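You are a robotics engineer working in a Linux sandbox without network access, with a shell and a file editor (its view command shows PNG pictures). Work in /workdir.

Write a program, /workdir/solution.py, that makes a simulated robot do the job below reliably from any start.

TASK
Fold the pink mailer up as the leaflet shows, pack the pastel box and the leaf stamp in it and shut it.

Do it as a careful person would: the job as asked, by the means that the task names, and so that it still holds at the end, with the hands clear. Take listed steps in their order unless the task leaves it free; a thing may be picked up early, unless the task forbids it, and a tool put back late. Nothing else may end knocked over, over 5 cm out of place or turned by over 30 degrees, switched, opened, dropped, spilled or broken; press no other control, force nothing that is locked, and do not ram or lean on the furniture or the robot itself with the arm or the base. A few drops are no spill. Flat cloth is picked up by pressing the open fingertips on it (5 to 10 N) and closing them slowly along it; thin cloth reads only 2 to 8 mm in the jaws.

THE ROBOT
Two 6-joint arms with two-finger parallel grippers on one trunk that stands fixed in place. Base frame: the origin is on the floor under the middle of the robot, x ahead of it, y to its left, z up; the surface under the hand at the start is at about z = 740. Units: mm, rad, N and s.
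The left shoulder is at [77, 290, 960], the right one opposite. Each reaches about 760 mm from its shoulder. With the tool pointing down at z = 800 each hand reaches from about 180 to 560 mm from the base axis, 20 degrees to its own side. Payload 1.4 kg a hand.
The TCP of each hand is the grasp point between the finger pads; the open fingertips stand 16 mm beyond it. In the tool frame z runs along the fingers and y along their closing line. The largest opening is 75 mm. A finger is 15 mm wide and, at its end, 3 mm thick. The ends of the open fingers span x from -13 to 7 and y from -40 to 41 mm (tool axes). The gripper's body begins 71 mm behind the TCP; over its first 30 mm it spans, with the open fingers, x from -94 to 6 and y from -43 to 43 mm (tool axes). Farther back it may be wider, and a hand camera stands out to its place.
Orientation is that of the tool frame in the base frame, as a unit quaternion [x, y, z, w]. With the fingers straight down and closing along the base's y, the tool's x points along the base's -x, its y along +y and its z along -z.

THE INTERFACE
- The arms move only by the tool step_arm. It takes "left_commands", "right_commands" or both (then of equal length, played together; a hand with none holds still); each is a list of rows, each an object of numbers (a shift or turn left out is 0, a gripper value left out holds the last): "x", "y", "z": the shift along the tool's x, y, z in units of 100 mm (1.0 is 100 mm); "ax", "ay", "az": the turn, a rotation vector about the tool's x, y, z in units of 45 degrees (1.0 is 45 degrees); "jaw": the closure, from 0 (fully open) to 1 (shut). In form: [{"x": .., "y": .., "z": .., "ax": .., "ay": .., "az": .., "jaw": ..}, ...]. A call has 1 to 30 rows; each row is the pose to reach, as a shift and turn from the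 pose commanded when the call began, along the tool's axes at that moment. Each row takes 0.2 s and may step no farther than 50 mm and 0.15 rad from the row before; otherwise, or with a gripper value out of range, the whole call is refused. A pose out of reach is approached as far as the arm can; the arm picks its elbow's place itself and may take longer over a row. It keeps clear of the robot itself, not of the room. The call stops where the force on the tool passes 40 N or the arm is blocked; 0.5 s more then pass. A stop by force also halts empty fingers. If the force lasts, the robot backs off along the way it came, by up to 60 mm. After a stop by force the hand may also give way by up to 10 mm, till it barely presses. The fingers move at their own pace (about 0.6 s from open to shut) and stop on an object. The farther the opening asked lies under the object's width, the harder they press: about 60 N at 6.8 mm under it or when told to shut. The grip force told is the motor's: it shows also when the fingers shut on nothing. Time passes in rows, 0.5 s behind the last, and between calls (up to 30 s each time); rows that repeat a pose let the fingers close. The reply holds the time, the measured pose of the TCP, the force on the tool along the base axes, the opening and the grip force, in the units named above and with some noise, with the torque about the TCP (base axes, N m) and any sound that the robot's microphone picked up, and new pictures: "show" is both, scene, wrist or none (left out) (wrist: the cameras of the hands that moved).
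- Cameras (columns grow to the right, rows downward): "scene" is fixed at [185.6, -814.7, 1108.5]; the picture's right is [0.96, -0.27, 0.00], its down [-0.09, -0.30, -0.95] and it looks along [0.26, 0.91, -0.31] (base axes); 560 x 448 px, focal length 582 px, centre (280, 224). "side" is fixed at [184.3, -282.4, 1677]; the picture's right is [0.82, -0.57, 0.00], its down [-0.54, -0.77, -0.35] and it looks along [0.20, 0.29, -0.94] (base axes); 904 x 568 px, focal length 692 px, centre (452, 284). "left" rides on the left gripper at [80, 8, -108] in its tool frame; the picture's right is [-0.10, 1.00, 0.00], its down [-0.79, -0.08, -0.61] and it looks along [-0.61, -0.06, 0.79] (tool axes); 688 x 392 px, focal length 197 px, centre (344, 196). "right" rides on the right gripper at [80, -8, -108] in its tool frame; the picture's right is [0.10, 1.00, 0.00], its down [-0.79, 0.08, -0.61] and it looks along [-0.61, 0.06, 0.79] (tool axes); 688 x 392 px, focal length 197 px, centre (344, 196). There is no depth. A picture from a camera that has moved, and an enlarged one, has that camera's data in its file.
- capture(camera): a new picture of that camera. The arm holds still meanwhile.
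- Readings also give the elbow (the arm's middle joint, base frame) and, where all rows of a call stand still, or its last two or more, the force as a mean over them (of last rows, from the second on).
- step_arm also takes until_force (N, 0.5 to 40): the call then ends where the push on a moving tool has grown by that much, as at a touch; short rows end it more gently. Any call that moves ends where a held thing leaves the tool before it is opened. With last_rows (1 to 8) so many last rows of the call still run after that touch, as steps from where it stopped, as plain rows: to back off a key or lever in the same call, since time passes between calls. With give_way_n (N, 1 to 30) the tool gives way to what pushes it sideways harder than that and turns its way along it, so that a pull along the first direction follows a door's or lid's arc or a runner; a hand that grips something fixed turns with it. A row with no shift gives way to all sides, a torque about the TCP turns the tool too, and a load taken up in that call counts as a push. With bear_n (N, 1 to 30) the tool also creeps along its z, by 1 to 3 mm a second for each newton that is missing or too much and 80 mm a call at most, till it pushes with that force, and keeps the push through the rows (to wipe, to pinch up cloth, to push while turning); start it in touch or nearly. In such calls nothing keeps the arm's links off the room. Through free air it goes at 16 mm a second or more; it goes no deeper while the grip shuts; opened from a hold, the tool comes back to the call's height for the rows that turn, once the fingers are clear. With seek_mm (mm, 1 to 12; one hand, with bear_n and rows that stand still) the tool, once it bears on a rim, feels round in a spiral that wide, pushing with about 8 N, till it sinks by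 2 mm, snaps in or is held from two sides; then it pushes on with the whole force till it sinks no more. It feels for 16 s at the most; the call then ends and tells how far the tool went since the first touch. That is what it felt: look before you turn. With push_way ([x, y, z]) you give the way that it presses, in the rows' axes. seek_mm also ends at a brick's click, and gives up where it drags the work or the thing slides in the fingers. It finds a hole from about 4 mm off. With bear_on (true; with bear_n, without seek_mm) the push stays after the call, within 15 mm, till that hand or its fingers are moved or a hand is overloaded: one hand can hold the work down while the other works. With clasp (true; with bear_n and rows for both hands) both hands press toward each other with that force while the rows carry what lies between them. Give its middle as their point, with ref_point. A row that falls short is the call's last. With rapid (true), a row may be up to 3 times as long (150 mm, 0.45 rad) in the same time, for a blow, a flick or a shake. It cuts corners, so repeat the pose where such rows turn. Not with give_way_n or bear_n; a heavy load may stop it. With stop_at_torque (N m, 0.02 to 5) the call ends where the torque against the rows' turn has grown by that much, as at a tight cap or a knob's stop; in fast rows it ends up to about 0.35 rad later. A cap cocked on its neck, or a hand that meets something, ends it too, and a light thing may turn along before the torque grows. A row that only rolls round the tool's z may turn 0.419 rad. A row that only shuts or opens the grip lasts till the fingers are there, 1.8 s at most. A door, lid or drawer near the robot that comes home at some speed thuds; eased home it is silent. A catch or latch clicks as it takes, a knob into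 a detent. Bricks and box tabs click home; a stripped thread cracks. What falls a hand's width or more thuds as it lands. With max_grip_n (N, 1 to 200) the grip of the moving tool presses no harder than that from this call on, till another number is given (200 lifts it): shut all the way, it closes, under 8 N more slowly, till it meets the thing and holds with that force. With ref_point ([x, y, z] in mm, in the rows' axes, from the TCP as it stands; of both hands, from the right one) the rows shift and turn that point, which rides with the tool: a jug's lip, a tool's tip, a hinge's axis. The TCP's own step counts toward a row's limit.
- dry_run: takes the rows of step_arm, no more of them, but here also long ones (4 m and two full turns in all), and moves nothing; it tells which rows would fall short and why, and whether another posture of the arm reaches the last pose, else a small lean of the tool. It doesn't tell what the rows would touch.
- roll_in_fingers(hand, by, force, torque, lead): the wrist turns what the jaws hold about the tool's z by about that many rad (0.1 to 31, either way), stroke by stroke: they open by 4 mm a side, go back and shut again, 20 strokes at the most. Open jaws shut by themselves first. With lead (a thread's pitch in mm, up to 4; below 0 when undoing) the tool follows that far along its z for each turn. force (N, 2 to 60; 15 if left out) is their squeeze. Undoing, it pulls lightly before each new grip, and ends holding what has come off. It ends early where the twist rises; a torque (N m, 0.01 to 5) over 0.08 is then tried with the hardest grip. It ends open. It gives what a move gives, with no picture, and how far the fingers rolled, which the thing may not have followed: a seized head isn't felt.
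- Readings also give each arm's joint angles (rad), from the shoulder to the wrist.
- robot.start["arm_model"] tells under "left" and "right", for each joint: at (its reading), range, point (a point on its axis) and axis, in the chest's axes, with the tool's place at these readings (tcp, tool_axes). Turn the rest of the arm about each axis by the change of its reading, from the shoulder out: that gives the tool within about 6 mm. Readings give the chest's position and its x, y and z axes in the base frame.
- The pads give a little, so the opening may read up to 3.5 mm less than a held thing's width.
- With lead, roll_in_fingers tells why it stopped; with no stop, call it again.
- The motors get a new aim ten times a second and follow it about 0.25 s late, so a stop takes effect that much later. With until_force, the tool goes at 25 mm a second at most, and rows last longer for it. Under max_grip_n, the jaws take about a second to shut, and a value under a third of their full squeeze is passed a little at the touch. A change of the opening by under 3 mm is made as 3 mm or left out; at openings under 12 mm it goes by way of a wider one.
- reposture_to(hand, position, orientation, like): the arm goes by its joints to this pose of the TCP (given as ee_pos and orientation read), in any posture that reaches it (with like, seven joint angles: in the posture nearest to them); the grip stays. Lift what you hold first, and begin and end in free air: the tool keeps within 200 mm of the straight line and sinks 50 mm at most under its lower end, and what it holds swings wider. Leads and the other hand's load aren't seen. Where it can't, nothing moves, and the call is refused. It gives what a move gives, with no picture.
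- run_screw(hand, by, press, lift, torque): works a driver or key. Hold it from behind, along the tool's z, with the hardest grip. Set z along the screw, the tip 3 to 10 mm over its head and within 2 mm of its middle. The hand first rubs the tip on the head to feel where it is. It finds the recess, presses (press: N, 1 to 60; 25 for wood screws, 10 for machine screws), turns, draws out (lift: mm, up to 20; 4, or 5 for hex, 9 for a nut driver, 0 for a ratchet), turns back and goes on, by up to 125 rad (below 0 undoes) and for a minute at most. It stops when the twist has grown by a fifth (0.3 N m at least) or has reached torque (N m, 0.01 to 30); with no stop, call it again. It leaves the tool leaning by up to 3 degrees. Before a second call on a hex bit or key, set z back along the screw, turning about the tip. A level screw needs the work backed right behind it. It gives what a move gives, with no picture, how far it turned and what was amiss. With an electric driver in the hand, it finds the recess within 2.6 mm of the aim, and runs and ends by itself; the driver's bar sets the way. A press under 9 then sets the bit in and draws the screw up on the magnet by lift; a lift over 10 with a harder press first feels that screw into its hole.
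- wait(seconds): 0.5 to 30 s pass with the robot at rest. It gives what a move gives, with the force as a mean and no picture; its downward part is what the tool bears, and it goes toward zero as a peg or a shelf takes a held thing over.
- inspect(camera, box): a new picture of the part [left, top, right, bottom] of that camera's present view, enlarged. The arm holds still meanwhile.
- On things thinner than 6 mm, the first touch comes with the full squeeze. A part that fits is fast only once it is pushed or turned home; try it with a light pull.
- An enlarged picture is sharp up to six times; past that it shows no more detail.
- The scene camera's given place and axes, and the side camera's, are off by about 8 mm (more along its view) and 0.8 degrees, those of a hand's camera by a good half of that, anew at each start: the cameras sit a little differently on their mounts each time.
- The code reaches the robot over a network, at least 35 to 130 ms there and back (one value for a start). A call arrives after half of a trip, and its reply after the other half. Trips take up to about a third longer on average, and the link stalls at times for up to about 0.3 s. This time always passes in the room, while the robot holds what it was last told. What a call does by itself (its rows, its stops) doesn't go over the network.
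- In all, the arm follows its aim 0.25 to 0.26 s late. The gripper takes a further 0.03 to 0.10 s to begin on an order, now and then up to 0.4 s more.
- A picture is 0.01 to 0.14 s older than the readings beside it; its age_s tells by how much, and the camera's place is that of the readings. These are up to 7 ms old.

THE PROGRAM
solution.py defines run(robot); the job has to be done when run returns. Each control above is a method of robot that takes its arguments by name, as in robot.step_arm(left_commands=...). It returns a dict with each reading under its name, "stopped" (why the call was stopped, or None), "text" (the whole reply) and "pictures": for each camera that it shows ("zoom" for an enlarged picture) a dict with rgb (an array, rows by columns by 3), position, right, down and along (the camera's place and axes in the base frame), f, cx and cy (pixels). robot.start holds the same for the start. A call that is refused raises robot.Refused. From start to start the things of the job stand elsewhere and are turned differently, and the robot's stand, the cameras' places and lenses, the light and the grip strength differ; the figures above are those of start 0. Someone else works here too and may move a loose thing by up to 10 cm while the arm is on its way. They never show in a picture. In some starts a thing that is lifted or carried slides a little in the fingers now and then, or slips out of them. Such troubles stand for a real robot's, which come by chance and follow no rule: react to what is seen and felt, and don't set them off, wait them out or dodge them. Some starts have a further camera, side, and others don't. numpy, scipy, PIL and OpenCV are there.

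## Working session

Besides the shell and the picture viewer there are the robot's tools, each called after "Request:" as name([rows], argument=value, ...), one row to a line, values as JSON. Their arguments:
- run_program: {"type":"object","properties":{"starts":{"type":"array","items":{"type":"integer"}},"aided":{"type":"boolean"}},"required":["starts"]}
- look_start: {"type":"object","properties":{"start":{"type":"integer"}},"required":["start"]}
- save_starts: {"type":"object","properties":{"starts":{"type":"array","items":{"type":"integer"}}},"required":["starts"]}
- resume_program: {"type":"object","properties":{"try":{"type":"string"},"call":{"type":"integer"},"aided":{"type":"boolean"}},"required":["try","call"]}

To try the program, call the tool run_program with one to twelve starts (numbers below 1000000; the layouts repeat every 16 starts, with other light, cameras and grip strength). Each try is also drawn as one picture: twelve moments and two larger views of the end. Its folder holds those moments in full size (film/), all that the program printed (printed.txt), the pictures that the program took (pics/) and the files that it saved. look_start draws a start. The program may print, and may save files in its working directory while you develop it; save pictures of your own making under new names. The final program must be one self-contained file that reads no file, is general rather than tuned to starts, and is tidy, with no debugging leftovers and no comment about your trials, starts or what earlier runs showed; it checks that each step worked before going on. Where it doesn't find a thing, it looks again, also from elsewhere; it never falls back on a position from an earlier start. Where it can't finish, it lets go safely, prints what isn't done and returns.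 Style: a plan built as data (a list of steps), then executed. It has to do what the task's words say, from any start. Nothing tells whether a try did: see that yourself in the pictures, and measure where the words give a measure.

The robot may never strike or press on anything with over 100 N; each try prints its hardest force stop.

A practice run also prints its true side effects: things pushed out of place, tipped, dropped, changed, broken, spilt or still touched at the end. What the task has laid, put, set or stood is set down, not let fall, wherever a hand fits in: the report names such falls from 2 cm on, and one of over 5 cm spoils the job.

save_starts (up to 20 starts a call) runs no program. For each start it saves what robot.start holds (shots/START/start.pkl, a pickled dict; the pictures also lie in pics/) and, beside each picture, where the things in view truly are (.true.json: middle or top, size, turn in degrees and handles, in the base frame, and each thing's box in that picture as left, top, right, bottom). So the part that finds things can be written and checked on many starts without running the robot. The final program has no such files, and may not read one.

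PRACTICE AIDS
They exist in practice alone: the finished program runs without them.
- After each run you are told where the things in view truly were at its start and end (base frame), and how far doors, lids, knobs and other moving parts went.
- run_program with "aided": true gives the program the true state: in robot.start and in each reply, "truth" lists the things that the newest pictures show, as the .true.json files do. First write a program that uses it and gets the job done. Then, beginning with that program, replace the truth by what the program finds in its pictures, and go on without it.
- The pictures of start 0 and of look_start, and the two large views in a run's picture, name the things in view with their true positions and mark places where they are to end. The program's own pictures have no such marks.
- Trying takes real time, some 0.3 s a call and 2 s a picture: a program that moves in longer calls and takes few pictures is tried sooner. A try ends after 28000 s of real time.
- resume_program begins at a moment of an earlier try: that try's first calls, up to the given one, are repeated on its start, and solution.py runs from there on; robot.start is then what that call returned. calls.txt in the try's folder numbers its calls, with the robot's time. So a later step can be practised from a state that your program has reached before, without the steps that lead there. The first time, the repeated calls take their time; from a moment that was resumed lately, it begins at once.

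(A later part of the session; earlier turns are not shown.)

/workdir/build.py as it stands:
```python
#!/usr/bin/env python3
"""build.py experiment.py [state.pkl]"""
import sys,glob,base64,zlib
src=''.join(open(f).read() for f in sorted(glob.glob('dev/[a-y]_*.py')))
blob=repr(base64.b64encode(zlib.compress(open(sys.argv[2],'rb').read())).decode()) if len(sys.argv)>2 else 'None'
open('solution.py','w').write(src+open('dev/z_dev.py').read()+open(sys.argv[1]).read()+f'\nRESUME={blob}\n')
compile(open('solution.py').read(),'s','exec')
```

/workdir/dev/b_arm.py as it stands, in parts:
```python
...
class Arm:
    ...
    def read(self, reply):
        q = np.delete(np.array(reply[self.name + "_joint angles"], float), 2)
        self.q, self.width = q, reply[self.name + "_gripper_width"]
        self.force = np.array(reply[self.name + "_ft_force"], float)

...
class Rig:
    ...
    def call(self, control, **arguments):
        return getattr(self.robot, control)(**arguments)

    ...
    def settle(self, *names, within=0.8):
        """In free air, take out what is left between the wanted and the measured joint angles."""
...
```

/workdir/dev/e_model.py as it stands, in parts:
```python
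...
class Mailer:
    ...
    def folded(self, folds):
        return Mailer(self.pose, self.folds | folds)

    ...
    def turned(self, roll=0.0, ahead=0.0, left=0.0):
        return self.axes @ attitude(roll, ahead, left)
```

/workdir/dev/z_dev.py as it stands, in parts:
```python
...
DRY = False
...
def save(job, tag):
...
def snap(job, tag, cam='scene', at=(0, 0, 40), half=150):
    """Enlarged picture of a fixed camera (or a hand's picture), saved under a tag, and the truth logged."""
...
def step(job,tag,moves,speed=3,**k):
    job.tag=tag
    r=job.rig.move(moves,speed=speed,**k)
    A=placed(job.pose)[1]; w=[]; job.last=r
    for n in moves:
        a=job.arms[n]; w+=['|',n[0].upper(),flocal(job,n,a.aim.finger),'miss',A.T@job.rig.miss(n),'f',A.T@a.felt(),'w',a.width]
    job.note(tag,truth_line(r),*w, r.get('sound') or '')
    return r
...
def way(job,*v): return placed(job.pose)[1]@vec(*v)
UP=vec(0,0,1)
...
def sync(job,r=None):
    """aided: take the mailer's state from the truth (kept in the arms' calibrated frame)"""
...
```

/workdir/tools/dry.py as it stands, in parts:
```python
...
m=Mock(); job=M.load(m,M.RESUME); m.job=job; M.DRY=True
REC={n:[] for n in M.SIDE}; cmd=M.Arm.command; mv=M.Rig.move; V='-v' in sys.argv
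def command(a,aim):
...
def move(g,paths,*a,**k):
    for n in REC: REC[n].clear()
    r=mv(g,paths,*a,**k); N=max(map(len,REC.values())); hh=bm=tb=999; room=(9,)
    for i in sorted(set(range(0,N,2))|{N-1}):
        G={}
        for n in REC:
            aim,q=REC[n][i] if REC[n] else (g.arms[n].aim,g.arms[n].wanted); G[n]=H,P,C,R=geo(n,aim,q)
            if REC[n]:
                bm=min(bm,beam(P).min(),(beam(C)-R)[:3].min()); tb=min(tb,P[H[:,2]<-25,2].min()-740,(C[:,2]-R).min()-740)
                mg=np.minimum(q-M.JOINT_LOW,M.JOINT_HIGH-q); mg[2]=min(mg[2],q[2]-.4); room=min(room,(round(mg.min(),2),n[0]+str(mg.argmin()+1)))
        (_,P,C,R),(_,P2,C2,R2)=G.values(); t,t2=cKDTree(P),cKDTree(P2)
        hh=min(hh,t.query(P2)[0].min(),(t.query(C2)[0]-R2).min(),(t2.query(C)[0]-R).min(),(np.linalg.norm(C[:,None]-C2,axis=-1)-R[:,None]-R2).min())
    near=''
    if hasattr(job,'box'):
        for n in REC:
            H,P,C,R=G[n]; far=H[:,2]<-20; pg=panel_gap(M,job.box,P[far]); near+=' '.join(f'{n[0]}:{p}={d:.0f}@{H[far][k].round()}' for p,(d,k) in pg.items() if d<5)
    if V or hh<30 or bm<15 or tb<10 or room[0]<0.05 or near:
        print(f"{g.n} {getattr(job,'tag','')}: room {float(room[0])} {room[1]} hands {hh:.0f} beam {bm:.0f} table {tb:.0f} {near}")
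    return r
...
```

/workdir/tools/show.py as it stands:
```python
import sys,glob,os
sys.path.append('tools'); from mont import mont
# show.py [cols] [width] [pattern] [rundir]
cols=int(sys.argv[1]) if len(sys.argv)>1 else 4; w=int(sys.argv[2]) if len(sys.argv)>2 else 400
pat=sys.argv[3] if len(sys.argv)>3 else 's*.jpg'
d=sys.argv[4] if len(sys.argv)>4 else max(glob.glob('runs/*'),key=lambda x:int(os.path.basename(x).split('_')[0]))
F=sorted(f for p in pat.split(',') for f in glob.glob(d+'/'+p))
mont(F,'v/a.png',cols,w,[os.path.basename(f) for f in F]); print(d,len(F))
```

Request:
resume_program(try="038_start3", call=161, aided=true)

```text
start 3: the program ran to its end; ended at 659 s after 28 calls; force stops 0; side effects: swap box is still touched; picture: runs/040_start3/film.png
truly, at the start (base frame, mm): pink mailer middle [375.0, -65.0, 741.0], turned -95.0 degrees; pastel box middle [371.0, 290.0, 749.0], turned -29.0 degrees; pink mailer inside top [379.0, -66.0, 743.0], turned -95.0 degrees; leaf stamp middle [412.0, -328.0, 749.0], turned -77.0 degrees; pink mailer right wall top middle [363.0, -218.0, 741.0], turned to -0.0 degrees (shut 90.0, open 0.0); pink mailer right outer wall middle [365.0, -184.0, 741.0], turned to -0.0 degrees (shut 90.0, open 0.0); pink mailer right inner wall middle [360.0, -251.0, 741.0], turned to -0.0 degrees (shut 90.0, open 0.0); pink mailer right front ear middle [286.0, -166.0, 741.0], turned to -0.0 degrees (shut 90.0, open 0.0); pink mailer left front ear middle [303.0, 48.0, 741.0], turned to -0.0 degrees (shut 90.0, open 0.0); pink mailer left inner wall middle [389.0, 120.0, 741.0], turned to -0.0 degrees (shut 90.0, open 0.0); pink mailer left wall top middle [387.0, 87.0, 741.0], turned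 to -0.0 degrees (shut 90.0, open 0.0); pink mailer left outer wall middle [384.0, 53.0, 741.0], turned to -0.0 degrees (shut 90.0, open 0.0); pink mailer right back ear middle [447.0, -179.0, 741.0], turned to 0.0 degrees (shut 90.0, open 0.0); pink mailer front wall middle [293.0, -59.0, 741.0], turned to 0.0 degrees (shut 90.0, open 0.0); pink mailer left back ear middle [463.0, 35.0, 741.0], turned to 0.0 degrees (shut 90.0, open 0.0); pink mailer back wall middle [457.0, -72.0, 741.0], turned to -0.0 degrees (shut 90.0, open 0.0)
truly, at the end (base frame, mm): pink mailer middle [392.0, -28.0, 741.0], turned -91.0 degrees; pastel box middle [371.0, 290.0, 749.0], turned -29.0 degrees; pink mailer inside top [396.0, -28.0, 743.0], turned -91.0 degrees; leaf stamp middle [412.0, -328.0, 749.0], turned -77.0 degrees; pink mailer left outer wall middle [394.0, 91.0, 742.0], turned to 0.1 degrees (shut 90.0, open 0.0); pink mailer left front ear middle [333.0, 81.0, 769.0], turned to -1.3 degrees (shut 90.0, open 0.0); pink mailer left back ear middle [455.0, 79.0, 769.0], turned to -1.1 degrees (shut 90.0, open 0.0); pink mailer front wall middle [332.0, -27.0, 770.0], turned to 73.6 degrees (shut 90.0, open 0.0); pink mailer back wall middle [454.0, -28.0, 770.0], turned to 70.2 degrees (shut 90.0, open 0.0); pink mailer left wall top middle [394.0, 125.0, 742.0], turned to 1.3 degrees (shut 90.0, open 0.0); pink mailer right inner wall middle [390.0, -213.0, 742.0], turned to -0.0 degrees (shut 90.0, open 0.0); pink mailer right wall top middle [391.0, -181.0, 742.0], turned to -0.0 degrees (shut 90.0, open 0.0); pink mailer right front ear middle [353.0, -112.0, 776.0], turned to 89.4 degrees (shut 90.0, open 0.0); pink mailer right outer wall middle [391.0, -147.0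, 742.0], turned to 0.0 degrees (shut 90.0, open 0.0); pink mailer right back ear middle [432.0, -114.0, 776.0], turned to 87.7 degrees (shut 90.0, open 0.0); pink mailer right lid wing middle [471.0, -126.0, 849.0], turned to 26.5 degrees (shut 90.0, open 0.0)
truly, parts that move: pink mailer right wall top turns from 90 (shut) to 0 (open) degrees: -0 at the start, -0 to -0 on the way, -0 at the end; pink mailer right outer wall turns from 90 (shut) to 0 (open) degrees: -0 at the start, -0.1 to 0.4 on the way, 0 at the end; pink mailer right inner wall turns from 90 (shut) to 0 (open) degrees: -0 at the start, -0 to -0 on the way, -0 at the end; pink mailer right front ear turns from 90 (shut) to 0 (open) degrees: -0 at the start, -0.2 to 156.9 on the way, 89.4 at the end; pink mailer left front ear turns from 90 (shut) to 0 (open) degrees: -0 at the start, -1.4 to -0 on the way, -1.3 at the end; pink mailer left inner wall turns from 90 (shut) to 0 (open) degrees: -0 at the start, -0 to -0 on the way, -0 at the end; pink mailer left wall top turns from 90 (shut) to 0 (open) degrees: -0 at the start, -0 to 5.1 on the way, 1.3 at the end; pink mailer left outer wall turns from 90 (shut) to 0 (open) degrees: -0 at the start, -0.2 to 2.7 on the way, 0.1 at the end
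```

```bash
cd /workdir && ./lg; python3 tools/show.py 1 700
```

```text
[164] hold M392,-27 -1 B=47.4 rw=26.8 | L [-11.1 145.6 1.3] miss [-6.1 2.6 -4.7] f [0.1 0.5 -19.8] w 67.8 
[165] a50 M392,-27,746 -1 t3 B=46.9 lo=2.7 rw=31.8 | R [126.5 -70.8 78.1] miss [-1.4 -0.8 3.6] f [0. 1. -0.4] w 0.0 
[166] a70 M392,-26,756 -1 t7 B=69.0 lo=2.5 lt=5.1 rw=26.7 | R [95.4 -56.5 108.9] miss [-3.6 -1.5 2.2] f [-0.3 1.5 0.1] w 0.0 
[167] a90 M392,-27,745 -1 t2 B=91.3 F=81.3 L=4.0 lo=2.0 lt=2.7 rw=26.5 | R [52.5 -11.8 127.7] miss [-5.6 -1.8 -3.8] f [-1.2 0.2 0.5] w 0.0 
[168] a105 M392,-27 -1 B=107.3 F=81.3 L=4.9 lt=2.5 rw=26.5 | R [15.8 11.2 126.5] miss [-7.7 -1.3 -2. ] f [-1.2 -0. -0.8] w 0.0 
[169] a120 M392,-27 -1 B=121.3 F=81.3 L=4.9 lt=2.5 rw=26.5 | R [-12.1 19. 110.3] miss [-5.4 -1. -3. ] f [-1.1 -0.3 -0.3] w 0.0 
[170] a141 M392,-27 -1 B=136.3 F=81.2 L=9.7 lbe=-2.1 lt=2.5 rw=26.5 | R [-38.3 19.8 81.4] miss [-0.1 -0.2 0.1] f [-1.2 0. -2.1] w 0.0 
[172] ret M392,-27 -1 B=79.2 F=81.2 lt=2.5 rw=26.5 | R [110.4 -199.2 132.2] miss [0.4 0.8 2.2] f [0.1 -0.2 -0.1] w 0.0 
[174] hold M392,-28 -1 B=77.9 F=81.2 rw=26.5 | L [-4.3 48.8 3.6] miss [-4.3 3.8 -3.4] f [-0. 0.1 -15.8] w 58.9 
[175] right back ear M392,-28 -1 B=77.9 F=81.2 rw=26.5 | R [71. -119.1 14.9] miss [-0.5 0. 0.9] f [-0.1 0.2 -0.7] w 0.0 
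[176] e45 M392,-28 -1 B=79.0 F=81.2 rbe=46.2 rw=26.5 | R [32.7 -116. 20.6] miss [0.7 -0.3 -0.9] f [-1.6 0.6 0.5] w 0.0 
[177] e90 M392,-28 -1 B=78.7 F=81.2 rbe=92.9 rw=26.5 | R [16.9 -90.7 24.7] miss [-0.4 1.8 0.4] f [-0.1 0.5 0.5] w 0.0 
[178] e125 M392,-28 -1 B=72.5 F=81.2 rbe=127.1 rw=26.5 | R [21.8 -66.9 27. ] miss [1.7 2. 3.2] f [0.1 0.3 0. ] w 0.0 
[179] e155 M392,-28 -1 B=70.2 F=81.2 rbe=153.6 rw=26.5 | R [37.7 -52.9 24.3] miss [4.7 0.4 3. ] f [0.7 0.8 -1.2] w 0.0 
[181] ret M392,-28 -1 B=70.2 F=81.2 rbe=87.7 rw=26.5 | R [20.7 -171.6 83.6] miss [0.4 -0.2 -0.1] f [-0.2 -0.1 0.2] w 0.0 
[182] right front ear M392,-28 -1 B=70.2 F=81.2 rbe=87.7 | R [-72.1 -119.3 14.6] miss [-1. -0.2 -0.1] f [0. 0.1 -0.2] w 0.0 
[183] e45 M392,-28 -1 B=70.2 F=85.7 rbe=87.7 rfe=41.6 | R [-35.5 -115.9 20.8] miss [-4.2 -0.1 -0. ] f [1.5 1.2 -0.4] w 0.0 
[184] e90 M392,-28 -1 B=70.2 F=82.0 rbe=87.7 rfe=89.1 rw=26.5 | R [-19.6 -94.3 22.2] miss [-3.1 -1.8 -0.9] f [0.6 2. -0.6] w 0.0 
[185] e125 M392,-28 -1 B=70.2 F=77.8 rbe=87.7 rfe=125.9 rw=26.5 | R [-17.9 -67.6 23.5] miss [1.5 1.3 0.8] f [-0.8 0.9 -0.4] w 0.0 
[186] e155 M392,-28 -1 B=70.2 F=74.1 rbe=87.7 rfe=156.6 | R [-36.7 -54.3 19.5] miss [-4.3 -1. -1.2] f [-0.9 0.4 -0. ] w 0.0 
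[188] ret M392,-28 -1 B=70.2 F=73.6 rbe=87.7 rfe=89.4 rw=26.5 | R [-18.8 -172.3 82.5] miss [0.7 -0.9 -0.1] f [0. 0.5 -0.5] w 0.0 
[189] ears M392,-28 -1 B=70.2 F=73.6 rbe=87.7 rfe=89.4 rw=26.5 | L [-3.6 48.3 3.9] R [-18.8 -172.3 82.5]
runs/040_start3
runs/040_start3 1
```

View /workdir/v/a.png

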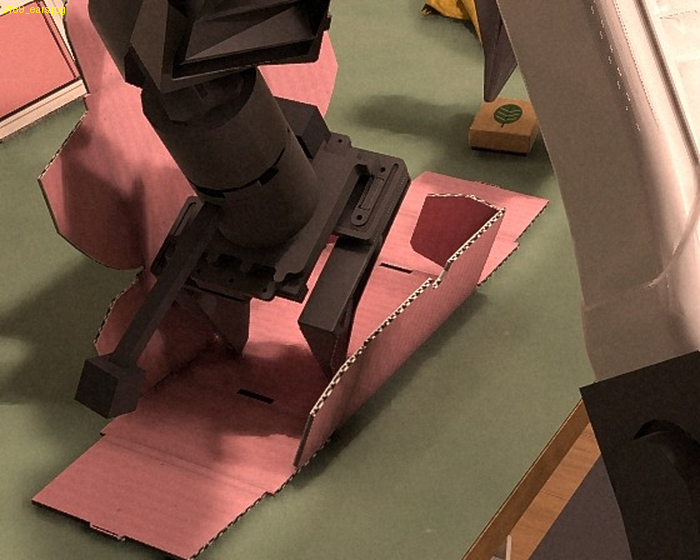

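```bash
cd /workdir && cat >> dev/z_dev.py <<'E'
def look(job): return job.box if DRY else sync(job)
def hold(job,h):
    b=job.box; s=SIDE[h]; R=b.turned(-s*90,0,-s*35)
    step(job,'hold',{h:[Aim(b.at(0,s*140,130),R,60,Z,0),Aim(b.at(0,s*45,100)),Aim(b.at(0,s*45,15)),Aim(b.at(0,s*45,7)),Aim(push=-UP*18)]},speed=25)
def unhold(job,h):
    b=job.box; s=SIDE[h]
    job.rig.move({h:[Aim(push=Z),Aim(b.at(0,s*55,100)),Aim(b.at(-10,s*190,120)),Aim(b.at(-10,s*200,130),b.turned(0,10,-s*25))]})
def ears(job,h):
    s=SIDE[h]; b=job.box; g=job.rig
    for wall,k in (('back',1),('front',-1)):
        name=f'{h} {wall} ear'
        def at(e,f=1.3,up=0):
            m=job.box.folded({name:e}); I=lambda *x: np.interp(e,[0,45,90,150],x)
            R=b.turned(s*85,0,-s*20) if k<0 else b.turned(s*85,I(0,5,20,25),-s*I(32,32,28,22))
            return Aim(m.at(k*(51.6+16),s*(85+38),-I(3,4,6,5),name)+UP*up,R,0,m.way(0,0,1,name)*f)
        a=at(-20,0)
        step(job,name,{h:[Aim(a.p+b.way(0,s*50,70),a.R,0),a]},speed=30)
        job.box=job.box.folded({name:155})
        step(job,'fold',{h:[at(e) for e in (10,40,70,100,130,155)]},speed=8,hold=12)
        job.box=job.box.folded({name:85})
        a=at(75,0)
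        step(job,'ret',{h:[at(120,0),at(95,0),a,Aim(a.p+b.way(0,s*70,60))]},speed=14)
E
cat > ex/27.py <<'E'
def experiment(job):
    g=job.rig; b=look(job)
    unhold(job,'left'); hold(job,'right'); b=look(job)
    ears(job,'left'); b=look(job)
    h='left'; s=1
    for wall,k in (('front',-1),('back',1)):
        def at(a,f=0,off=4):
            m=b.folded({wall:a}); return Aim(m.at(k*(51.6+45),s*72,-off,wall),b.turned(s*85,0,-s*30),0,m.way(0,0,1,wall)*f)
        a=at(55)
        step(job,'nudge',{h:[Aim(a.p+b.way(0,s*100,40),a.R),Aim(a.p+b.way(0,s*40,0)),a,at(75,1),at(93,2.5)]},speed=20)
        step(job,'ret',{h:[a,Aim(a.p+b.way(0,s*100,40))]},speed=20)
    b=look(job); save(job,'ears')
    arm=job.arms[h]
    pin=b.at(-24,s*144,3.5)
    def lean(a):
        e=vec(12+59.6*math.cos(a*DEG),59.6*math.sin(a*DEG)-2)
        return rot(b.way(s,0,0)*math.atan2(e[1],e[0]))@b.turned(0,14,0),np.linalg.norm(e)
    R,w=lean(-1); fin=-np.sign(R[:,1]@b.way(0,s,0))
    g.move({h:[Aim(pin+b.way(0,s*20,80),R,75,finger=fin),Aim(pin+UP*8)]}); g.settle(h)
    step(job,'down',{h:[Aim(pin+b.way(0,s*2,0),R,75),Aim(push=-UP*12)]},speed=4)
    step(job,'shut',{h:Aim(pin,gap=w,shut=True)},hold=5,max_grip_n=7)
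    step(job,'press',{h:Aim(push=-UP*20)})
    for a in (15,28,38):
        R,w=lean(a); job.box=b.folded({h+' inner wall':a}); step(job,f'a{a}',{h:Aim(pin,R,w)},speed=4)
    snap(job,'pinch',half=200)
    g.call('wait',seconds=3)
    step(job,'open',{h:[Aim(gap=75,shut=False),Aim(),Aim(push=Z),Aim(pin+b.way(0,s*30,60),b.turned(0,14,0))]},max_grip_n=200,speed=12)
    b=look(job); save(job,'pinched')
E
./build.py ex/27.py runs/040_start3/st_re_189.pkl && python3 tools/dry.py | cut -c1-200
```

```text
193 hold: room 0.69 r6 hands 178 beam 122 table 26 r:right front ear=-1@[  6.  30. -66.] r:right back ear=-1@[  6. -30. -66.] r:right wing=-1@[  6. -54. -84.]
194 left back ear: room 0.36 l6 hands 128 beam 139 table 19 l:left back ear=-0@[  6.  10. -30.]r:right front ear=-1@[  6.  30. -66.] r:right back ear=-1@[  6. -30. -66.] r:right wing=-1@[  6. -54. -84
195 fold: room 0.02 l6 hands 36 beam 141 table 20 r:right front ear=-1@[  6.  30. -66.] r:right back ear=-1@[  6. -30. -66.] r:right wing=-1@[  6. -54. -84.]
196 ret: room 0.04 l6 hands 50 beam 143 table 31 r:right front ear=-1@[  6.  30. -66.] r:right back ear=-1@[  6. -30. -66.] r:right wing=-1@[  6. -54. -84.]
197 left front ear: room 0.18 l6 hands 98 beam 127 table 30 l:left front ear=0@[  6. -12. -36.]r:right front ear=-1@[  6.  30. -66.] r:right back ear=-1@[  6. -30. -66.] r:right wing=-1@[  6. -54. -84
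198 fold: room 0.03 l6 hands 45 beam 134 table 31 l:left front ear=2@[  6.  12. -36.]r:right front ear=-1@[  6.  30. -66.] r:right back ear=-1@[  6. -30. -66.] r:right wing=-1@[  6. -54. -84.]
199 ret: room 0.07 l6 hands 54 beam 172 table 37 r:right front ear=-1@[  6.  30. -66.] r:right back ear=-1@[  6. -30. -66.] r:right wing=-1@[  6. -54. -84.]
200 nudge: room 0.07 l6 hands 93 beam 116 table 43 l:front=-0@[ -4.   7. -21.] l:left front ear=1@[ -4.  -7. -21.]r:right front ear=-1@[  6.  30. -66.] r:right back ear=-1@[  6. -30. -66.] r:right win
201 ret: room 0.07 l6 hands 97 beam 116 table 49 r:right front ear=-1@[  6.  30. -66.] r:right back ear=-1@[  6. -30. -66.] r:right wing=-1@[  6. -54. -84.]
202 nudge: room 0.21 l6 hands 94 beam 135 table 43 l:back=1@[ -4.  -7. -21.] l:lid=1@[  6.  -8. -24.] l:left back ear=0@[ -4.   7. -21.] l:left wing=-1@[ -4. -10. -30.]r:right front ear=-1@[  6.  30. 
203 ret: room 0.22 l6 hands 97 beam 266 table 49 r:right front ear=-1@[  6.  30. -66.] r:right back ear=-1@[  6. -30. -66.] r:right wing=-1@[  6. -54. -84.]
204 ret: room 0.58 l6 hands 131 beam 88 table 33 r:right front ear=-1@[  6.  30. -66.] r:right back ear=-1@[  6. -30. -66.] r:right wing=-1@[  6. -54. -84.]
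205 down: room 0.93 l3 hands 132 beam 88 table 25 r:right front ear=-1@[  6.  30. -66.] r:right back ear=-1@[  6. -30. -66.] r:right wing=-1@[  6. -54. -84.]
206 shut: room 0.93 l3 hands 132 beam 88 table 25 r:right front ear=-1@[  6.  30. -66.] r:right back ear=-1@[  6. -30. -66.] r:right wing=-1@[  6. -54. -84.]
207 press: room 0.94 l3 hands 132 beam 88 table 25 r:right front ear=-1@[  6.  30. -66.] r:right back ear=-1@[  6. -30. -66.] r:right wing=-1@[  6. -54. -84.]
208 a15: room 0.96 l3 hands 115 beam 87 table 26 r:right front ear=-1@[  6.  30. -66.] r:right back ear=-1@[  6. -30. -66.] r:right wing=-1@[  6. -54. -84.]
209 a28: room 0.88 l4 hands 85 beam 87 table 23 r:right front ear=-1@[  6.  30. -66.] r:right back ear=-1@[  6. -30. -66.] r:right wing=-1@[  6. -54. -84.]
210 a38: room 0.71 l4 hands 58 beam 87 table 20 l:left front ear=-1@[ -9. -57. -72.] l:left back ear=4@[-56. -50. -60.]r:right front ear=-1@[  6.  30. -66.] r:right back ear=-1@[  6. -30. -66.] r:righ
213 open: room 0.72 l4 hands 61 beam 87 table 20 r:right front ear=-1@[  6.  30. -66.] r:right back ear=-1@[  6. -30. -66.] r:right wing=-1@[  6. -54. -84.]
dry ok 213
```

Request:
resume_program(try="040_start3", call=189, aided=true)

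```text
start 3: the program ran to its end; ended at 742 s after 28 calls; force stops 0; side effects: swap box is still touched; swap box right front ear is still touched; picture: runs/041_start3/film.png
truly, at the start (base frame, mm): pink mailer middle [375.0, -65.0, 741.0], turned -95.0 degrees; pastel box middle [371.0, 290.0, 749.0], turned -29.0 degrees; pink mailer inside top [379.0, -66.0, 743.0], turned -95.0 degrees; leaf stamp middle [412.0, -328.0, 749.0], turned -77.0 degrees; pink mailer right wall top middle [363.0, -218.0, 741.0], turned to -0.0 degrees (shut 90.0, open 0.0); pink mailer right outer wall middle [365.0, -184.0, 741.0], turned to -0.0 degrees (shut 90.0, open 0.0); pink mailer right inner wall middle [360.0, -251.0, 741.0], turned to -0.0 degrees (shut 90.0, open 0.0); pink mailer right front ear middle [286.0, -166.0, 741.0], turned to -0.0 degrees (shut 90.0, open 0.0); pink mailer left front ear middle [303.0, 48.0, 741.0], turned to -0.0 degrees (shut 90.0, open 0.0); pink mailer left inner wall middle [389.0, 120.0, 741.0], turned to -0.0 degrees (shut 90.0, open 0.0); pink mailer left wall top middle [387.0, 87.0, 741.0], turned to -0.0 degrees (shut 90.0, open 0.0); pink mailer left outer wall middle [384.0, 53.0, 741.0], turned to -0.0 degrees (shut 90.0, open 0.0); pink mailer right back ear middle [447.0, -179.0, 741.0], turned to 0.0 degrees (shut 90.0, open 0.0); pink mailer front wall middle [293.0, -59.0, 741.0], turned to 0.0 degrees (shut 90.0, open 0.0); pink mailer left back ear middle [463.0, 35.0, 741.0], turned to 0.0 degrees (shut 90.0, open 0.0); pink mailer back wall middle [457.0, -72.0, 741.0], turned to -0.0 degrees (shut 90.0, open 0.0)
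truly, at the end (base frame, mm): pink mailer middle [393.0, -30.0, 741.0], turned -91.0 degrees; pastel box middle [371.0, 290.0, 749.0], turned -29.0 degrees; pink mailer inside top [397.0, -30.0, 743.0], turned -91.0 degrees; leaf stamp middle [412.0, -328.0, 749.0], turned -77.0 degrees; pink mailer right front ear middle [353.0, -126.0, 773.0], turned to 57.0 degrees (shut 90.0, open 0.0); pink mailer right back ear middle [438.0, -123.0, 777.0], turned to 70.0 degrees (shut 90.0, open 0.0); pink mailer right outer wall middle [391.0, -149.0, 742.0], turned to 0.4 degrees (shut 90.0, open 0.0); pink mailer front wall middle [336.0, -29.0, 771.0], turned to 79.7 degrees (shut 90.0, open 0.0); pink mailer left inner wall middle [397.0, 155.0, 748.0], turned to 10.8 degrees (shut 90.0, open 0.0); pink mailer back wall middle [459.0, -31.0, 769.0], turned to 61.9 degrees (shut 90.0, open 0.0); pink mailer right wall top middle [390.0, -183.0, 742.0], turned to -0.0 degrees (shut 90.0, open 0.0); pink mailer left wall top middle [397.0, 123.0, 742.0], turned to 0.8 degrees (shut 90.0, open 0.0); pink mailer left outer wall middle [396.0, 89.0, 741.0], turned to -0.0 degrees (shut 90.0, open 0.0); pink mailer right inner wall middle [389.0, -216.0, 742.0], turned to -0.0 degrees (shut 90.0, open 0.0); pink mailer left front ear middle [361.0, 55.0, 774.0], turned to 90.6 degrees (shut 90.0, open 0.0); pink mailer right lid wing middle [487.0, -129.0, 844.0], turned to 26.4 degrees (shut 90.0, open 0.0)
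truly, parts that move: pink mailer right wall top turns from 90 (shut) to 0 (open) degrees: -0 at the start, -0 to -0 on the way, -0 at the end; pink mailer right outer wall turns from 90 (shut) to 0 (open) degrees: -0 at the start, -0.1 to 0.4 on the way, 0.4 at the end; pink mailer right inner wall turns from 90 (shut) to 0 (open) degrees: -0 at the start, -0 to -0 on the way, -0 at the end; pink mailer right front ear turns from 90 (shut) to 0 (open) degrees: -0 at the start, -0.2 to 156.9 on the way, 57 at the end; pink mailer left front ear turns from 90 (shut) to 0 (open) degrees: -0 at the start, -1.4 to 162.6 on the way, 90.6 at the end; pink mailer left inner wall turns from 90 (shut) to 0 (open) degrees: -0 at the start, -0 to 29.1 on the way, 10.8 at the end; pink mailer left wall top turns from 90 (shut) to 0 (open) degrees: -0 at the start, -0 to 13.5 on the way, 0.8 at the end; pink mailer left outer wall turns from 90 (shut) to 0 (open) degrees: -0 at the start, -0.2 to 2.7 on the way, -0 at the end
```

```bash
cd /workdir && ./lg; python3 tools/show.py 1 700
```

```text
[194] hold M391,-29 0 B=70.1 F=73.5 rbe=67.5 rfe=69.3 rw=26.5 | R [-2.4 -45.6 5.3] miss [-2.4 -0.6 -1.7] f [-0.3 -0.8 -15.1] w 60.5 
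[195] left back ear M391,-29 0 B=70.2 F=73.5 lbe=2.4 rbe=67.4 rfe=69.3 rw=26.4 | L [73.1 119.7 10.1] miss [-0.1 0.6 -0.6] f [-0.3 0. -0. ] w 0.0 
[196] fold M391,-29 0 B=73.0 F=73.4 lbe=156.4 rbe=65.3 rfe=69.3 | L [37.4 52.6 25. ] miss [1. -0.7 0.9] f [1.4 -0.8 -0.9] w 0.0 
[197] ret M391,-29 0 B=73.0 F=73.4 lbe=87.2 rbe=65.3 rfe=69.3 rw=26.4 | L [26.2 170.2 92.6] miss [2. -1.3 4.2] f [0.3 0.1 0.1] w 0.0 
[198] left front ear M391,-29 0 B=73.0 F=73.5 lbe=87.2 lfe=4.4 rbe=65.3 rfe=69.3 rw=26.4 | L [-75.9 119.3 11.2] miss [-3.2 0.2 -0.8] f [0.5 0.6 1.5] w 0.0 
[199] fold M391,-29 0 B=73.0 F=77.4 lbe=87.2 lfe=162.6 rbe=65.3 rfe=62.4 rw=26.4 | L [-40.8 53.9 21.5] miss [-5.7 0.6 -1.6] f [-0.2 -0.6 -0.2] w 0.0 
[200] ret M391,-29 0 B=73.0 F=76.3 lbe=87.2 lfe=90.7 rbe=65.3 rfe=65.0 rw=26.4 | L [-21.5 170.7 88.5] miss [1.1 -0.7 1.7] f [0.1 0.3 0.8] w 0.0 
[201] nudge M392,-29 -1 B=72.9 F=81.6 lbe=87.2 lfe=90.7 rbe=65.3 rfe=46.8 rw=26.4 | L [-68.1 73.2 42.4] miss [-13.3 1.2 -4.4] f [4.4 0.7 1.1] w 0.0 
[202] ret M392,-29 -1 B=72.9 F=80.6 lfe=90.7 rbe=65.3 rfe=52.5 rw=26.4 | L [-80.6 171.3 76.2] miss [1.3 -0.7 1. ] f [-0. 0.3 0.2] w 0.0 
[203] nudge M393,-30 -1 B=74.2 F=80.2 lbe=107.6 lfe=90.6 lw=40.9 rbe=65.2 rfe=56.1 | L [42.7 84.3 35.9] miss [-12. 12.3 -10.9] f [-0.6 -3.2 -0.4] w 0.0 
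[204] ret M393,-30 -1 B=60.8 F=80.2 lbe=87.2 lw=17.3 rbe=70.0 rfe=56.1 | L [82.4 171.9 74.3] miss [0.4 -0.1 -0.9] f [0. 0.2 0.6] w 0.0 
[209] down M393,-30 -1 B=60.8 F=80.0 lbe=87.2 lfe=90.6 rbe=70.0 rfe=56.1 | L [-24.8 147.2 2.9] miss [-0.6 0.8 -0.2] f [0.2 0.1 -10.3] w 74.2 
[210] shut M393,-30 -1 B=60.8 F=79.9 lbe=87.2 lfe=90.6 rbe=70.0 rfe=56.2 | L [-25.9 150.3 2.1] miss [-1.9 4.2 -0.8] f [0.2 -0.8 -12.1] w 67.5 
[211] press M393,-30 -1 B=60.8 F=79.9 lbe=87.2 lfe=90.6 rbe=70.0 rfe=56.3 | L [-27.2 151.3 0.6] miss [-3.2 5.3 -1.9] f [0.6 -1. -19.8] w 67.5 
[212] a15 M393,-30 -1 B=60.8 F=79.9 lbe=87.2 lfe=90.6 li=7.9 lt=8.0 rbe=70.0 rfe=56.3 | L [-26.3 150.1 1.8] miss [-2.3 4.3 -1.6] f [0.2 -0.5 -19.3] w 67.2 
[213] a28 M393,-30 -1 B=60.8 F=79.9 lbe=87.2 lfe=90.6 li=14.4 lt=13.5 rbe=70.0 rfe=56.3 | L [-24.9 150.7 2.2] miss [-0.9 4.1 -2. ] f [0.2 -0.9 -18.2] w 64.3 
[214] a38 M393,-30 -1 B=60.8 F=79.8 lbe=87.3 lfe=90.6 li=27.4 lt=9.6 rbe=70.0 rfe=56.4 | L [-25.3 153. 2.3] miss [-1.3 5.5 -2.7] f [-0.4 -1.1 -18. ] w 60.8 
[215] pinch M393,-30 -1 B=60.8 F=79.8 lbe=87.3 lfe=90.6 li=27.4 lt=9.6 rbe=70.0 rfe=56.4 | L [-25.3 178.9 18.1] R [-1.7 -44.1 5.1]
[217] open M393,-30 -1 B=61.9 F=79.7 lfe=90.6 li=10.8 rbe=70.0 rfe=56.9 rw=26.4 | L [-23.9 173.8 64.9] miss [0.2 -0.4 1.4] f [0. -0.1 -0.3] w 74.6 
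runs/041_start3
runs/041_start3 1
```

```bash
cd /workdir && python3 - <<'E'
s=open('tools/dry.py').read()
s=s.replace("near+=' '.join(f'{n[0]}:{p}={d:.0f}@{H[far][k].round()}' for p,(d,k) in pg.items() if d<5)","""items=' '.join(f"{n[0]}:{p.replace('right ','r').replace('left ','l')}={d:.0f}@d{-H[far][k][2]:.0f}" for p,(d,k) in pg.items() if d<4 and (-H[far][k][2]>30 or n not in paths))
            if n in paths or items!=LAST.get(n): near+=items+' '
            LAST[n]=items
        near=near.strip()""").replace("V='-v' in sys.argv","V='-v' in sys.argv; LAST={}")
open('tools/dry.py','w').write(s)
E
cat >> dev/z_dev.py <<'E'
def leave(job,h):
    """up and out to the side"""
    b=job.box; s=SIDE[h]; p=b.axes.T@(job.arms[h].aim.p-b.origin)
    job.rig.move({h:[Aim(push=Z),Aim(b.at(p[0],p[1]+s*15,100)),Aim(b.at(-15,s*195,115),finger=0),Aim(b.at(-15,s*200,120),b.turned(0,20,-s*25))]})
def hold_strip(job,h):
    b=job.box; s=SIDE[h]
    step(job,'holdS',{h:[Aim(b.at(-5,s*160,80),b.turned(s*90,0,-s*22),68,Z,0),Aim(b.at(-5,s*141,20)),Aim(b.at(-5,s*141,6)),Aim(push=-UP*22)]},speed=25)
def hold_floor(job,h):
    b=job.box; s=SIDE[h]; R=b.turned(-s*90,3,-s*27)
    step(job,'holdF',{h:[Aim(b.at(-5,s*190,120),R,24,Z,0),Aim(b.at(0,s*45,100)),Aim(b.at(0,s*33,20)),Aim(b.at(0,s*33,7)),Aim(push=-UP*16)]},speed=25)
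def rod(job,h,a,f=1):
    b=job.box; s=SIDE[h]; I=lambda *x: np.interp(a,[50,70,90,110,135],x); m=b.folded({'back':a})
    return Aim(m.at(51.6+I(105,115,130,130,120),s*I(70,55,10,-20,-20),-I(10,7,5,4,4),'back'),b.turned(0,I(8,0,0,5,10),-s*I(66,60,42,25,15)),0,m.way(0,0,1,'back')*I(1,2,2,2,2)*f)
def nudge(job,h):
    b=job.box; s=SIDE[h]
    def at(a,f=0,off=4):
        m=b.folded({'front':a}); return Aim(m.at(-(51.6+45),s*65,-off,'front'),b.turned(s*70,8,-s*25),0,m.way(0,0,1,'front')*f)
    a=at(50)
    step(job,'nudgeF',{h:[Aim(a.p+b.way(0,s*90,40),a.R),Aim(a.p+b.way(0,s*40,0)),a,at(75,1),at(93,3)]},speed=20)
    step(job,'ret',{h:[a,Aim(a.p+b.way(0,s*130,50))]},speed=20)
    a=rod(job,h,55,0)
    step(job,'nudgeB',{h:[Aim(b.at(20,s*200,100),a.R),Aim(a.p+b.way(0,s*110,0)),a,rod(job,h,70,0.3),rod(job,h,82,.5),rod(job,h,92,.7)]},speed=20)
    step(job,'ret',{h:[rod(job,h,70,0),a,Aim(a.p+b.way(0,s*110,0)),Aim(b.at(20,s*200,100))]},speed=20)
def pinch_strip(job,h):
    b=job.box; s=SIDE[h]; g=job.rig; arm=job.arms[h]
    pin=b.at(-24,s*143,3.5)
    def lean(a):
        e=vec(13+59.6*math.cos(a*DEG),59.6*math.sin(a*DEG)-2)
        return rot(b.way(s,0,0)*math.atan2(e[1],e[0]))@b.turned(0,14,0),np.linalg.norm(e)
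    R,w=lean(-1); fin=-np.sign(R[:,1]@b.way(0,s,0))
    g.move({h:[Aim(pin+b.way(0,s*20,80),R,75,finger=fin),Aim(pin+UP*8)]}); g.settle(h)
    step(job,'down',{h:[Aim(pin+b.way(0,s*2,0),R,75),Aim(push=-UP*12)]},speed=4)
    step(job,'shut',{h:Aim(pin,gap=w,shut=True)},hold=5,max_grip_n=7)
    step(job,'press',{h:Aim(push=-UP*20)})
    step(job,f'lean',{h:[Aim(pin,*lean(a)) for a in (15,28,38)]},speed=4,hold=12)
    step(job,'open',{h:[Aim(gap=75,shut=False),Aim(),Aim(push=Z),Aim(pin+b.way(0,s*30,60),b.turned(0,14,0))]},max_grip_n=200,speed=12)
E
cat > ex/27.py <<'E'
def experiment(job):
    g=job.rig; b=look(job)
    leave(job,'left'); hold_strip(job,'right'); b=look(job)
    ears(job,'left'); b=look(job)
    nudge(job,'left'); look(job)
    leave(job,'right'); hold_floor(job,'right'); look(job); save(job,'ears')
    g.move({'left':Aim(b.at(-15,200,120),b.turned(0,20,-25))})
    pinch_strip(job,'left')
    b=look(job); save(job,'pinched')
E
./build.py ex/27.py runs/040_start3/st_re_189.pkl && python3 tools/dry.py | cut -c1-200
```

```text
194 fold: room 0.02 l6 hands 110 beam 141 table 20 
195 ret: room 0.04 l6 hands 124 beam 143 table 31 
196 left front ear: room 0.18 l6 hands 175 beam 127 table 30 l:lfront ear=0@d36
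197 fold: room 0.03 l6 hands 106 beam 134 table 31 l:lfront ear=2@d36
202 nudgeB: room 0.41 l5 hands 116 beam 98 table 81 l:tuck=-1@d87
213 lean: room 0.72 l4 hands 36 beam 87 table 21 l:lfront ear=-1@d72
dry ok 214
```

Request:
resume_program(try="040_start3", call=189, aided=true)

```text
start 3: the program ran to its end; ended at 754 s after 30 calls; force stops 0; side effects: swap box is still touched; picture: runs/042_start3/film.png
truly, at the start (base frame, mm): pink mailer middle [375.0, -65.0, 741.0], turned -95.0 degrees; pastel box middle [371.0, 290.0, 749.0], turned -29.0 degrees; pink mailer inside top [379.0, -66.0, 743.0], turned -95.0 degrees; leaf stamp middle [412.0, -328.0, 749.0], turned -77.0 degrees; pink mailer right wall top middle [363.0, -218.0, 741.0], turned to -0.0 degrees (shut 90.0, open 0.0); pink mailer right outer wall middle [365.0, -184.0, 741.0], turned to -0.0 degrees (shut 90.0, open 0.0); pink mailer right inner wall middle [360.0, -251.0, 741.0], turned to -0.0 degrees (shut 90.0, open 0.0); pink mailer right front ear middle [286.0, -166.0, 741.0], turned to -0.0 degrees (shut 90.0, open 0.0); pink mailer left front ear middle [303.0, 48.0, 741.0], turned to -0.0 degrees (shut 90.0, open 0.0); pink mailer left inner wall middle [389.0, 120.0, 741.0], turned to -0.0 degrees (shut 90.0, open 0.0); pink mailer left wall top middle [387.0, 87.0, 741.0], turned to -0.0 degrees (shut 90.0, open 0.0); pink mailer left outer wall middle [384.0, 53.0, 741.0], turned to -0.0 degrees (shut 90.0, open 0.0); pink mailer right back ear middle [447.0, -179.0, 741.0], turned to 0.0 degrees (shut 90.0, open 0.0); pink mailer front wall middle [293.0, -59.0, 741.0], turned to 0.0 degrees (shut 90.0, open 0.0); pink mailer left back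 ear middle [463.0, 35.0, 741.0], turned to 0.0 degrees (shut 90.0, open 0.0); pink mailer back wall middle [457.0, -72.0, 741.0], turned to -0.0 degrees (shut 90.0, open 0.0)
truly, at the end (base frame, mm): pink mailer middle [395.0, -26.0, 741.0], turned -91.0 degrees; pastel box middle [371.0, 290.0, 749.0], turned -29.0 degrees; pink mailer inside top [399.0, -27.0, 743.0], turned -91.0 degrees; leaf stamp middle [412.0, -328.0, 749.0], turned -77.0 degrees; pink mailer right front ear middle [359.0, -111.0, 774.0], turned to 89.3 degrees (shut 90.0, open 0.0); pink mailer right back ear middle [427.0, -113.0, 774.0], turned to 87.6 degrees (shut 90.0, open 0.0); pink mailer front wall middle [339.0, -25.0, 771.0], turned to 81.7 degrees (shut 90.0, open 0.0); pink mailer back wall middle [452.0, -28.0, 772.0], turned to 79.3 degrees (shut 90.0, open 0.0); pink mailer right outer wall middle [392.0, -145.0, 742.0], turned to 0.2 degrees (shut 90.0, open 0.0); pink mailer left inner wall middle [399.0, 159.0, 742.0], turned to 0.7 degrees (shut 90.0, open 0.0); pink mailer left wall top middle [398.0, 126.0, 742.0], turned to -0.4 degrees (shut 90.0, open 0.0); pink mailer right wall top middle [391.0, -179.0, 742.0], turned to 1.3 degrees (shut 90.0, open 0.0); pink mailer left outer wall middle [398.0, 93.0, 742.0], turned to 0.0 degrees (shut 90.0, open 0.0); pink mailer lid middle [466.0, -28.0, 851.0], turned to 1.3 degrees (shut 90.0, open 0.0); pink mailer right lid wing middle [454.0, -125.0, 852.0], turned to 26.4 degrees (shut 90.0, open 0.0); pink mailer left front ear middle [363.0, 59.0, 774.0], turned to 90.1 degrees (shut 90.0, open 0.0)
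truly, parts that move: pink mailer right wall top turns from 90 (shut) to 0 (open) degrees: -0 at the start, -0 to 1.5 on the way, 1.3 at the end; pink mailer right outer wall turns from 90 (shut) to 0 (open) degrees: -0 at the start, -0.2 to 0.2 on the way, 0.2 at the end; pink mailer right inner wall turns from 90 (shut) to 0 (open) degrees: -0 at the start, -0 to -0 on the way, -0 at the end; pink mailer right front ear turns from 90 (shut) to 0 (open) degrees: -0 at the start, -0 to 89.4 on the way, 89.3 at the end; pink mailer left front ear turns from 90 (shut) to 0 (open) degrees: -0 at the start, -1.3 to 161.4 on the way, 90.1 at the end; pink mailer left inner wall turns from 90 (shut) to 0 (open) degrees: -0 at the start, -0.1 to 0.7 on the way, 0.7 at the end; pink mailer left wall top turns from 90 (shut) to 0 (open) degrees: -0 at the start, -0.6 to 1.3 on the way, -0.4 at the end; pink mailer left outer wall turns from 90 (shut) to 0 (open) degrees: -0 at the start, -0 to 0.4 on the way, 0 at the end
```

```bash
cd /workdir && ./lg; ls runs/042_start3/*.pkl
```

```text
[193] holdS M392,-28 -1 F=73.6 rbe=87.7 rfe=89.4 rw=26.5 | R [-8.1 -144.8 1.6] miss [-3.1 -3.8 -4.4] f [-0.1 0.2 -20.4] w 67.8 
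[194] left back ear M392,-28 -1 B=70.5 lbe=2.7 rbe=87.7 rfe=89.4 rw=26.4 | L [70.8 121.7 9.2] miss [-2.5 2.5 -1.5] f [0.1 -0.8 -0.7] w 0.0 
[195] fold M392,-28 -1 B=69.8 F=73.6 lbe=156.3 rbe=87.7 rfe=89.4 | L [37.1 51.9 24.8] miss [0.7 -1.4 0.8] f [0.5 0.2 0.6] w 0.0 
[196] ret M392,-28 -1 lbe=87.2 rbe=87.7 rfe=89.3 rw=26.4 | L [24.2 171. 89.2] miss [0.1 -0.4 0.9] f [-0. 0.1 -0.1] w 0.0 
[197] left front ear M392,-28 -1 F=75.3 lbe=87.2 lfe=3.1 rbe=87.7 rfe=89.3 rw=26.4 | L [-76.7 119.5 10.6] miss [-4.1 0.4 -1.4] f [0.3 0.9 1.8] w 0.0 
[198] fold M392,-28 -1 B=69.8 F=75.5 lbe=87.2 lfe=161.4 rbe=87.7 rfe=89.3 rw=26.4 | L [-40.7 53.7 20.9] miss [-5.6 0.4 -2.2] f [-0.6 -0.1 0.3] w 0.0 
[199] ret M392,-28 -1 lbe=87.2 lfe=90.2 rbe=87.7 rfe=89.3 rw=26.4 | L [-22.5 171.3 87.1] miss [0.1 -0.2 0.4] f [-0.1 0. -0.1] w 0.0 
[200] nudgeF M395,-27 -1 F=92.7 lbe=87.2 lfe=90.2 rbe=87.7 rfe=89.3 rw=26.4 | L [-56.1 66.8 43.2] miss [-1.3 1.8 -3.5] f [2.8 0.6 1.8] w 0.0 
[201] ret M395,-27 -1 B=69.8 F=81.7 lfe=90.2 rbe=87.7 rfe=89.3 rw=26.4 | L [-83.2 194.7 85. ] miss [1.6 -0.3 2.6] f [-0.2 0.4 0.7] w 0.0 
[203] nudgeB M395,-27 -1 B=92.7 L=4.6 lbe=87.1 lfe=90.1 rbe=87.6 rfe=89.3 rw=26.4 | L [51. 6.3 131.1] miss [-2.4 -0.7 -0.6] f [-0.8 0. 0.2] w 0.0 
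[204] ret M395,-27 -1 lbe=87.1 lfe=90.1 rbe=87.6 rfe=89.3 rw=26.4 | L [18.8 198.7 100.4] miss [-1.2 -1.3 0.4] f [-0.6 1. 0.5] w 0.0 
[208] holdF M395,-27 -1 B=79.4 F=81.7 lfe=90.1 rbe=87.6 rfe=89.3 rw=26.4 | R [-3.7 -35.2 4.7] miss [-3.7 -2.2 -2.3] f [0. -0. -14.8] w 24.3 
[215] down M395,-27 -1 B=79.4 F=81.7 lbe=87.1 lfe=90.1 rbe=87.6 rfe=89.3 | L [-26.2 144.1 5.4] miss [-1.9 -1.2 2.2] f [0.5 0.1 -11.1] w 74.2 
[216] shut M395,-27 -1 B=79.4 F=81.7 lbe=87.1 lfe=90.1 rbe=87.6 rfe=89.3 | L [-26.1 158.9 2.7] miss [-1.9 6.2 0.8] f [0.6 -1.7 -11.1] w 53.1 
[217] press M395,-27 -1 B=79.4 F=81.7 lbe=87.1 lfe=90.1 rbe=87.6 rfe=89.3 | L [-27. 163.6 1.3] miss [-2.9 7.5 -0.5] f [0.6 -1.8 -18.5] w 46.4 
[218] lean M395,-26 -1 B=79.4 F=81.7 lbe=87.1 lfe=90.1 rbe=87.6 rfe=89.3 | L [-26.5 162.9 2.2] miss [-2.5 -10.1 -18.7] f [-0.5 1.3 -13.7] w 0.0 
[219] open M395,-26 -1 B=79.3 F=81.7 lfe=90.1 rbe=87.6 rfe=89.3 rw=26.4 | L [-23. 173.5 65.4] miss [0.9 0.3 1.8] f [0.2 -0.4 -1.3] w 74.6 
runs/042_start3
runs/042_start3/st_ears_208.pkl
runs/042_start3/st_pinched_219.pkl
```

```bash
cd /workdir && cat >> dev/z_dev.py <<'E'
def lift_strip(job,h,C=4,top=42):
    b=job.box; s=SIDE[h]; g=job.rig; wall=h+' inner wall'
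    R=b.turned(0,6,-s*12); fin=np.sign(R[:,1]@b.way(0,s,0))
    def edge(a,out=0,c=C):
        m=b.folded({h+' outer wall':a})
        return Aim(m.at(-24,s*(215.7+out),1.0,wall),push=m.way(0,-s*c,np.clip(a/5,0,1)*1.0,wall))
    p=edge(0,10).p
    g.move({h:[Aim(p+UP*80,R,60,Z,fin),Aim(p+UP*10)]})
    step(job,'down',{h:Aim(p-UP,push=-UP*4)},speed=5)
    step(job,'edge',{h:Aim(edge(0).p-UP,push=edge(0).push-UP*3)},speed=3,hold=1)
    for a in (5,15,28,top):
        job.box=b.folded({h+' outer wall':a})
        step(job,f'a{a}',{h:edge(a)},speed=5)
    g.call('wait',seconds=2)
    step(job,'off',{h:[edge(25,0,1),edge(15,20,0)]},speed=10)
E
cat > ex/28.py <<'E'
def experiment(job):
    g=job.rig; b=look(job); h='left'; s=1; wall=h+' inner wall'
    g.move({'left':Aim(b.at(-15,220,120),b.turned(0,10,-25))})
    lift_strip(job,h); job.box=job.box.folded({h+' outer wall':14}); b=look(job); save(job,'lifted')
    def at(o,w,rho,lam,gap=0,f=1,off=2.5,ahead=16):
        m=b.folded({h+' outer wall':o,h+' wall top':w/2,wall:w/2}); R=b.turned(0,ahead,-s*lam)
        return Aim(m.at(-14,s*(156.1+rho),-off,wall),R,gap,m.way(0,0,f,wall),-np.sign(R[:,1]@b.way(0,s,0)))
    a=at(0,0,85,52,f=0,off=-8); c=at(0,0,48,52,f=0,off=-8)
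    step(job,'hook',{h:[Aim(a.p+UP*20,a.R,0,Z,a.finger),a,c]},speed=10)
    for o,w,rho,lam,gap,f in [(25,10,45,52,0,1),(50,15,45,50,0,1),(75,15,45,45,0,1),(91,20,45,42,0,1.5),(91,55,45,40,30,2.2),(91,90,44,36,72,2.4),(91,115,43,30,70,2.4),(91,140,42,20,50,1.5)]:
        job.box=b.folded({h+' outer wall':o,h+' wall top':w/2,wall:w/2})
        step(job,f'o{o}w{w}',{h:at(o,w,rho,lam,gap,f)},speed=8)
        if w in (20,90,140): snap(job,f'w{w}',half=170)
    save(job,'w140')
    a=at(90,180,42,0,10,0,off=0)
    step(job,'near',{h:at(90,160,42,10,26,0,off=0)},speed=6)
    step(job,'shut',{h:Aim(a.p,a.R,10,Z,shut=True)},speed=4,hold=4,max_grip_n=30)
    snap(job,'shut',half=170)
    step(job,'open',{h:Aim(gap=30,finger=0,shut=False)},hold=4,max_grip_n=200)
    save(job,'rolled')
E
./build.py ex/28.py runs/042_start3/st_ears_208.pkl && python3 tools/dry.py | cut -c1-200
```

```text
225 o91w55: room 0.92 l3 hands 28 beam 101 table 91 
226 o91w90: room 0.92 l3 hands 28 beam 100 table 43 
228 o91w115: room 0.93 l3 hands 29 beam 99 table 33 
232 shut: room 1.07 l4 hands 21 beam 96 table 44 l:lwall top=-1@d48 l:linner wall=-1@d42
234 open: room 1.07 l4 hands 21 beam 96 table 45 
dry ok 234
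```

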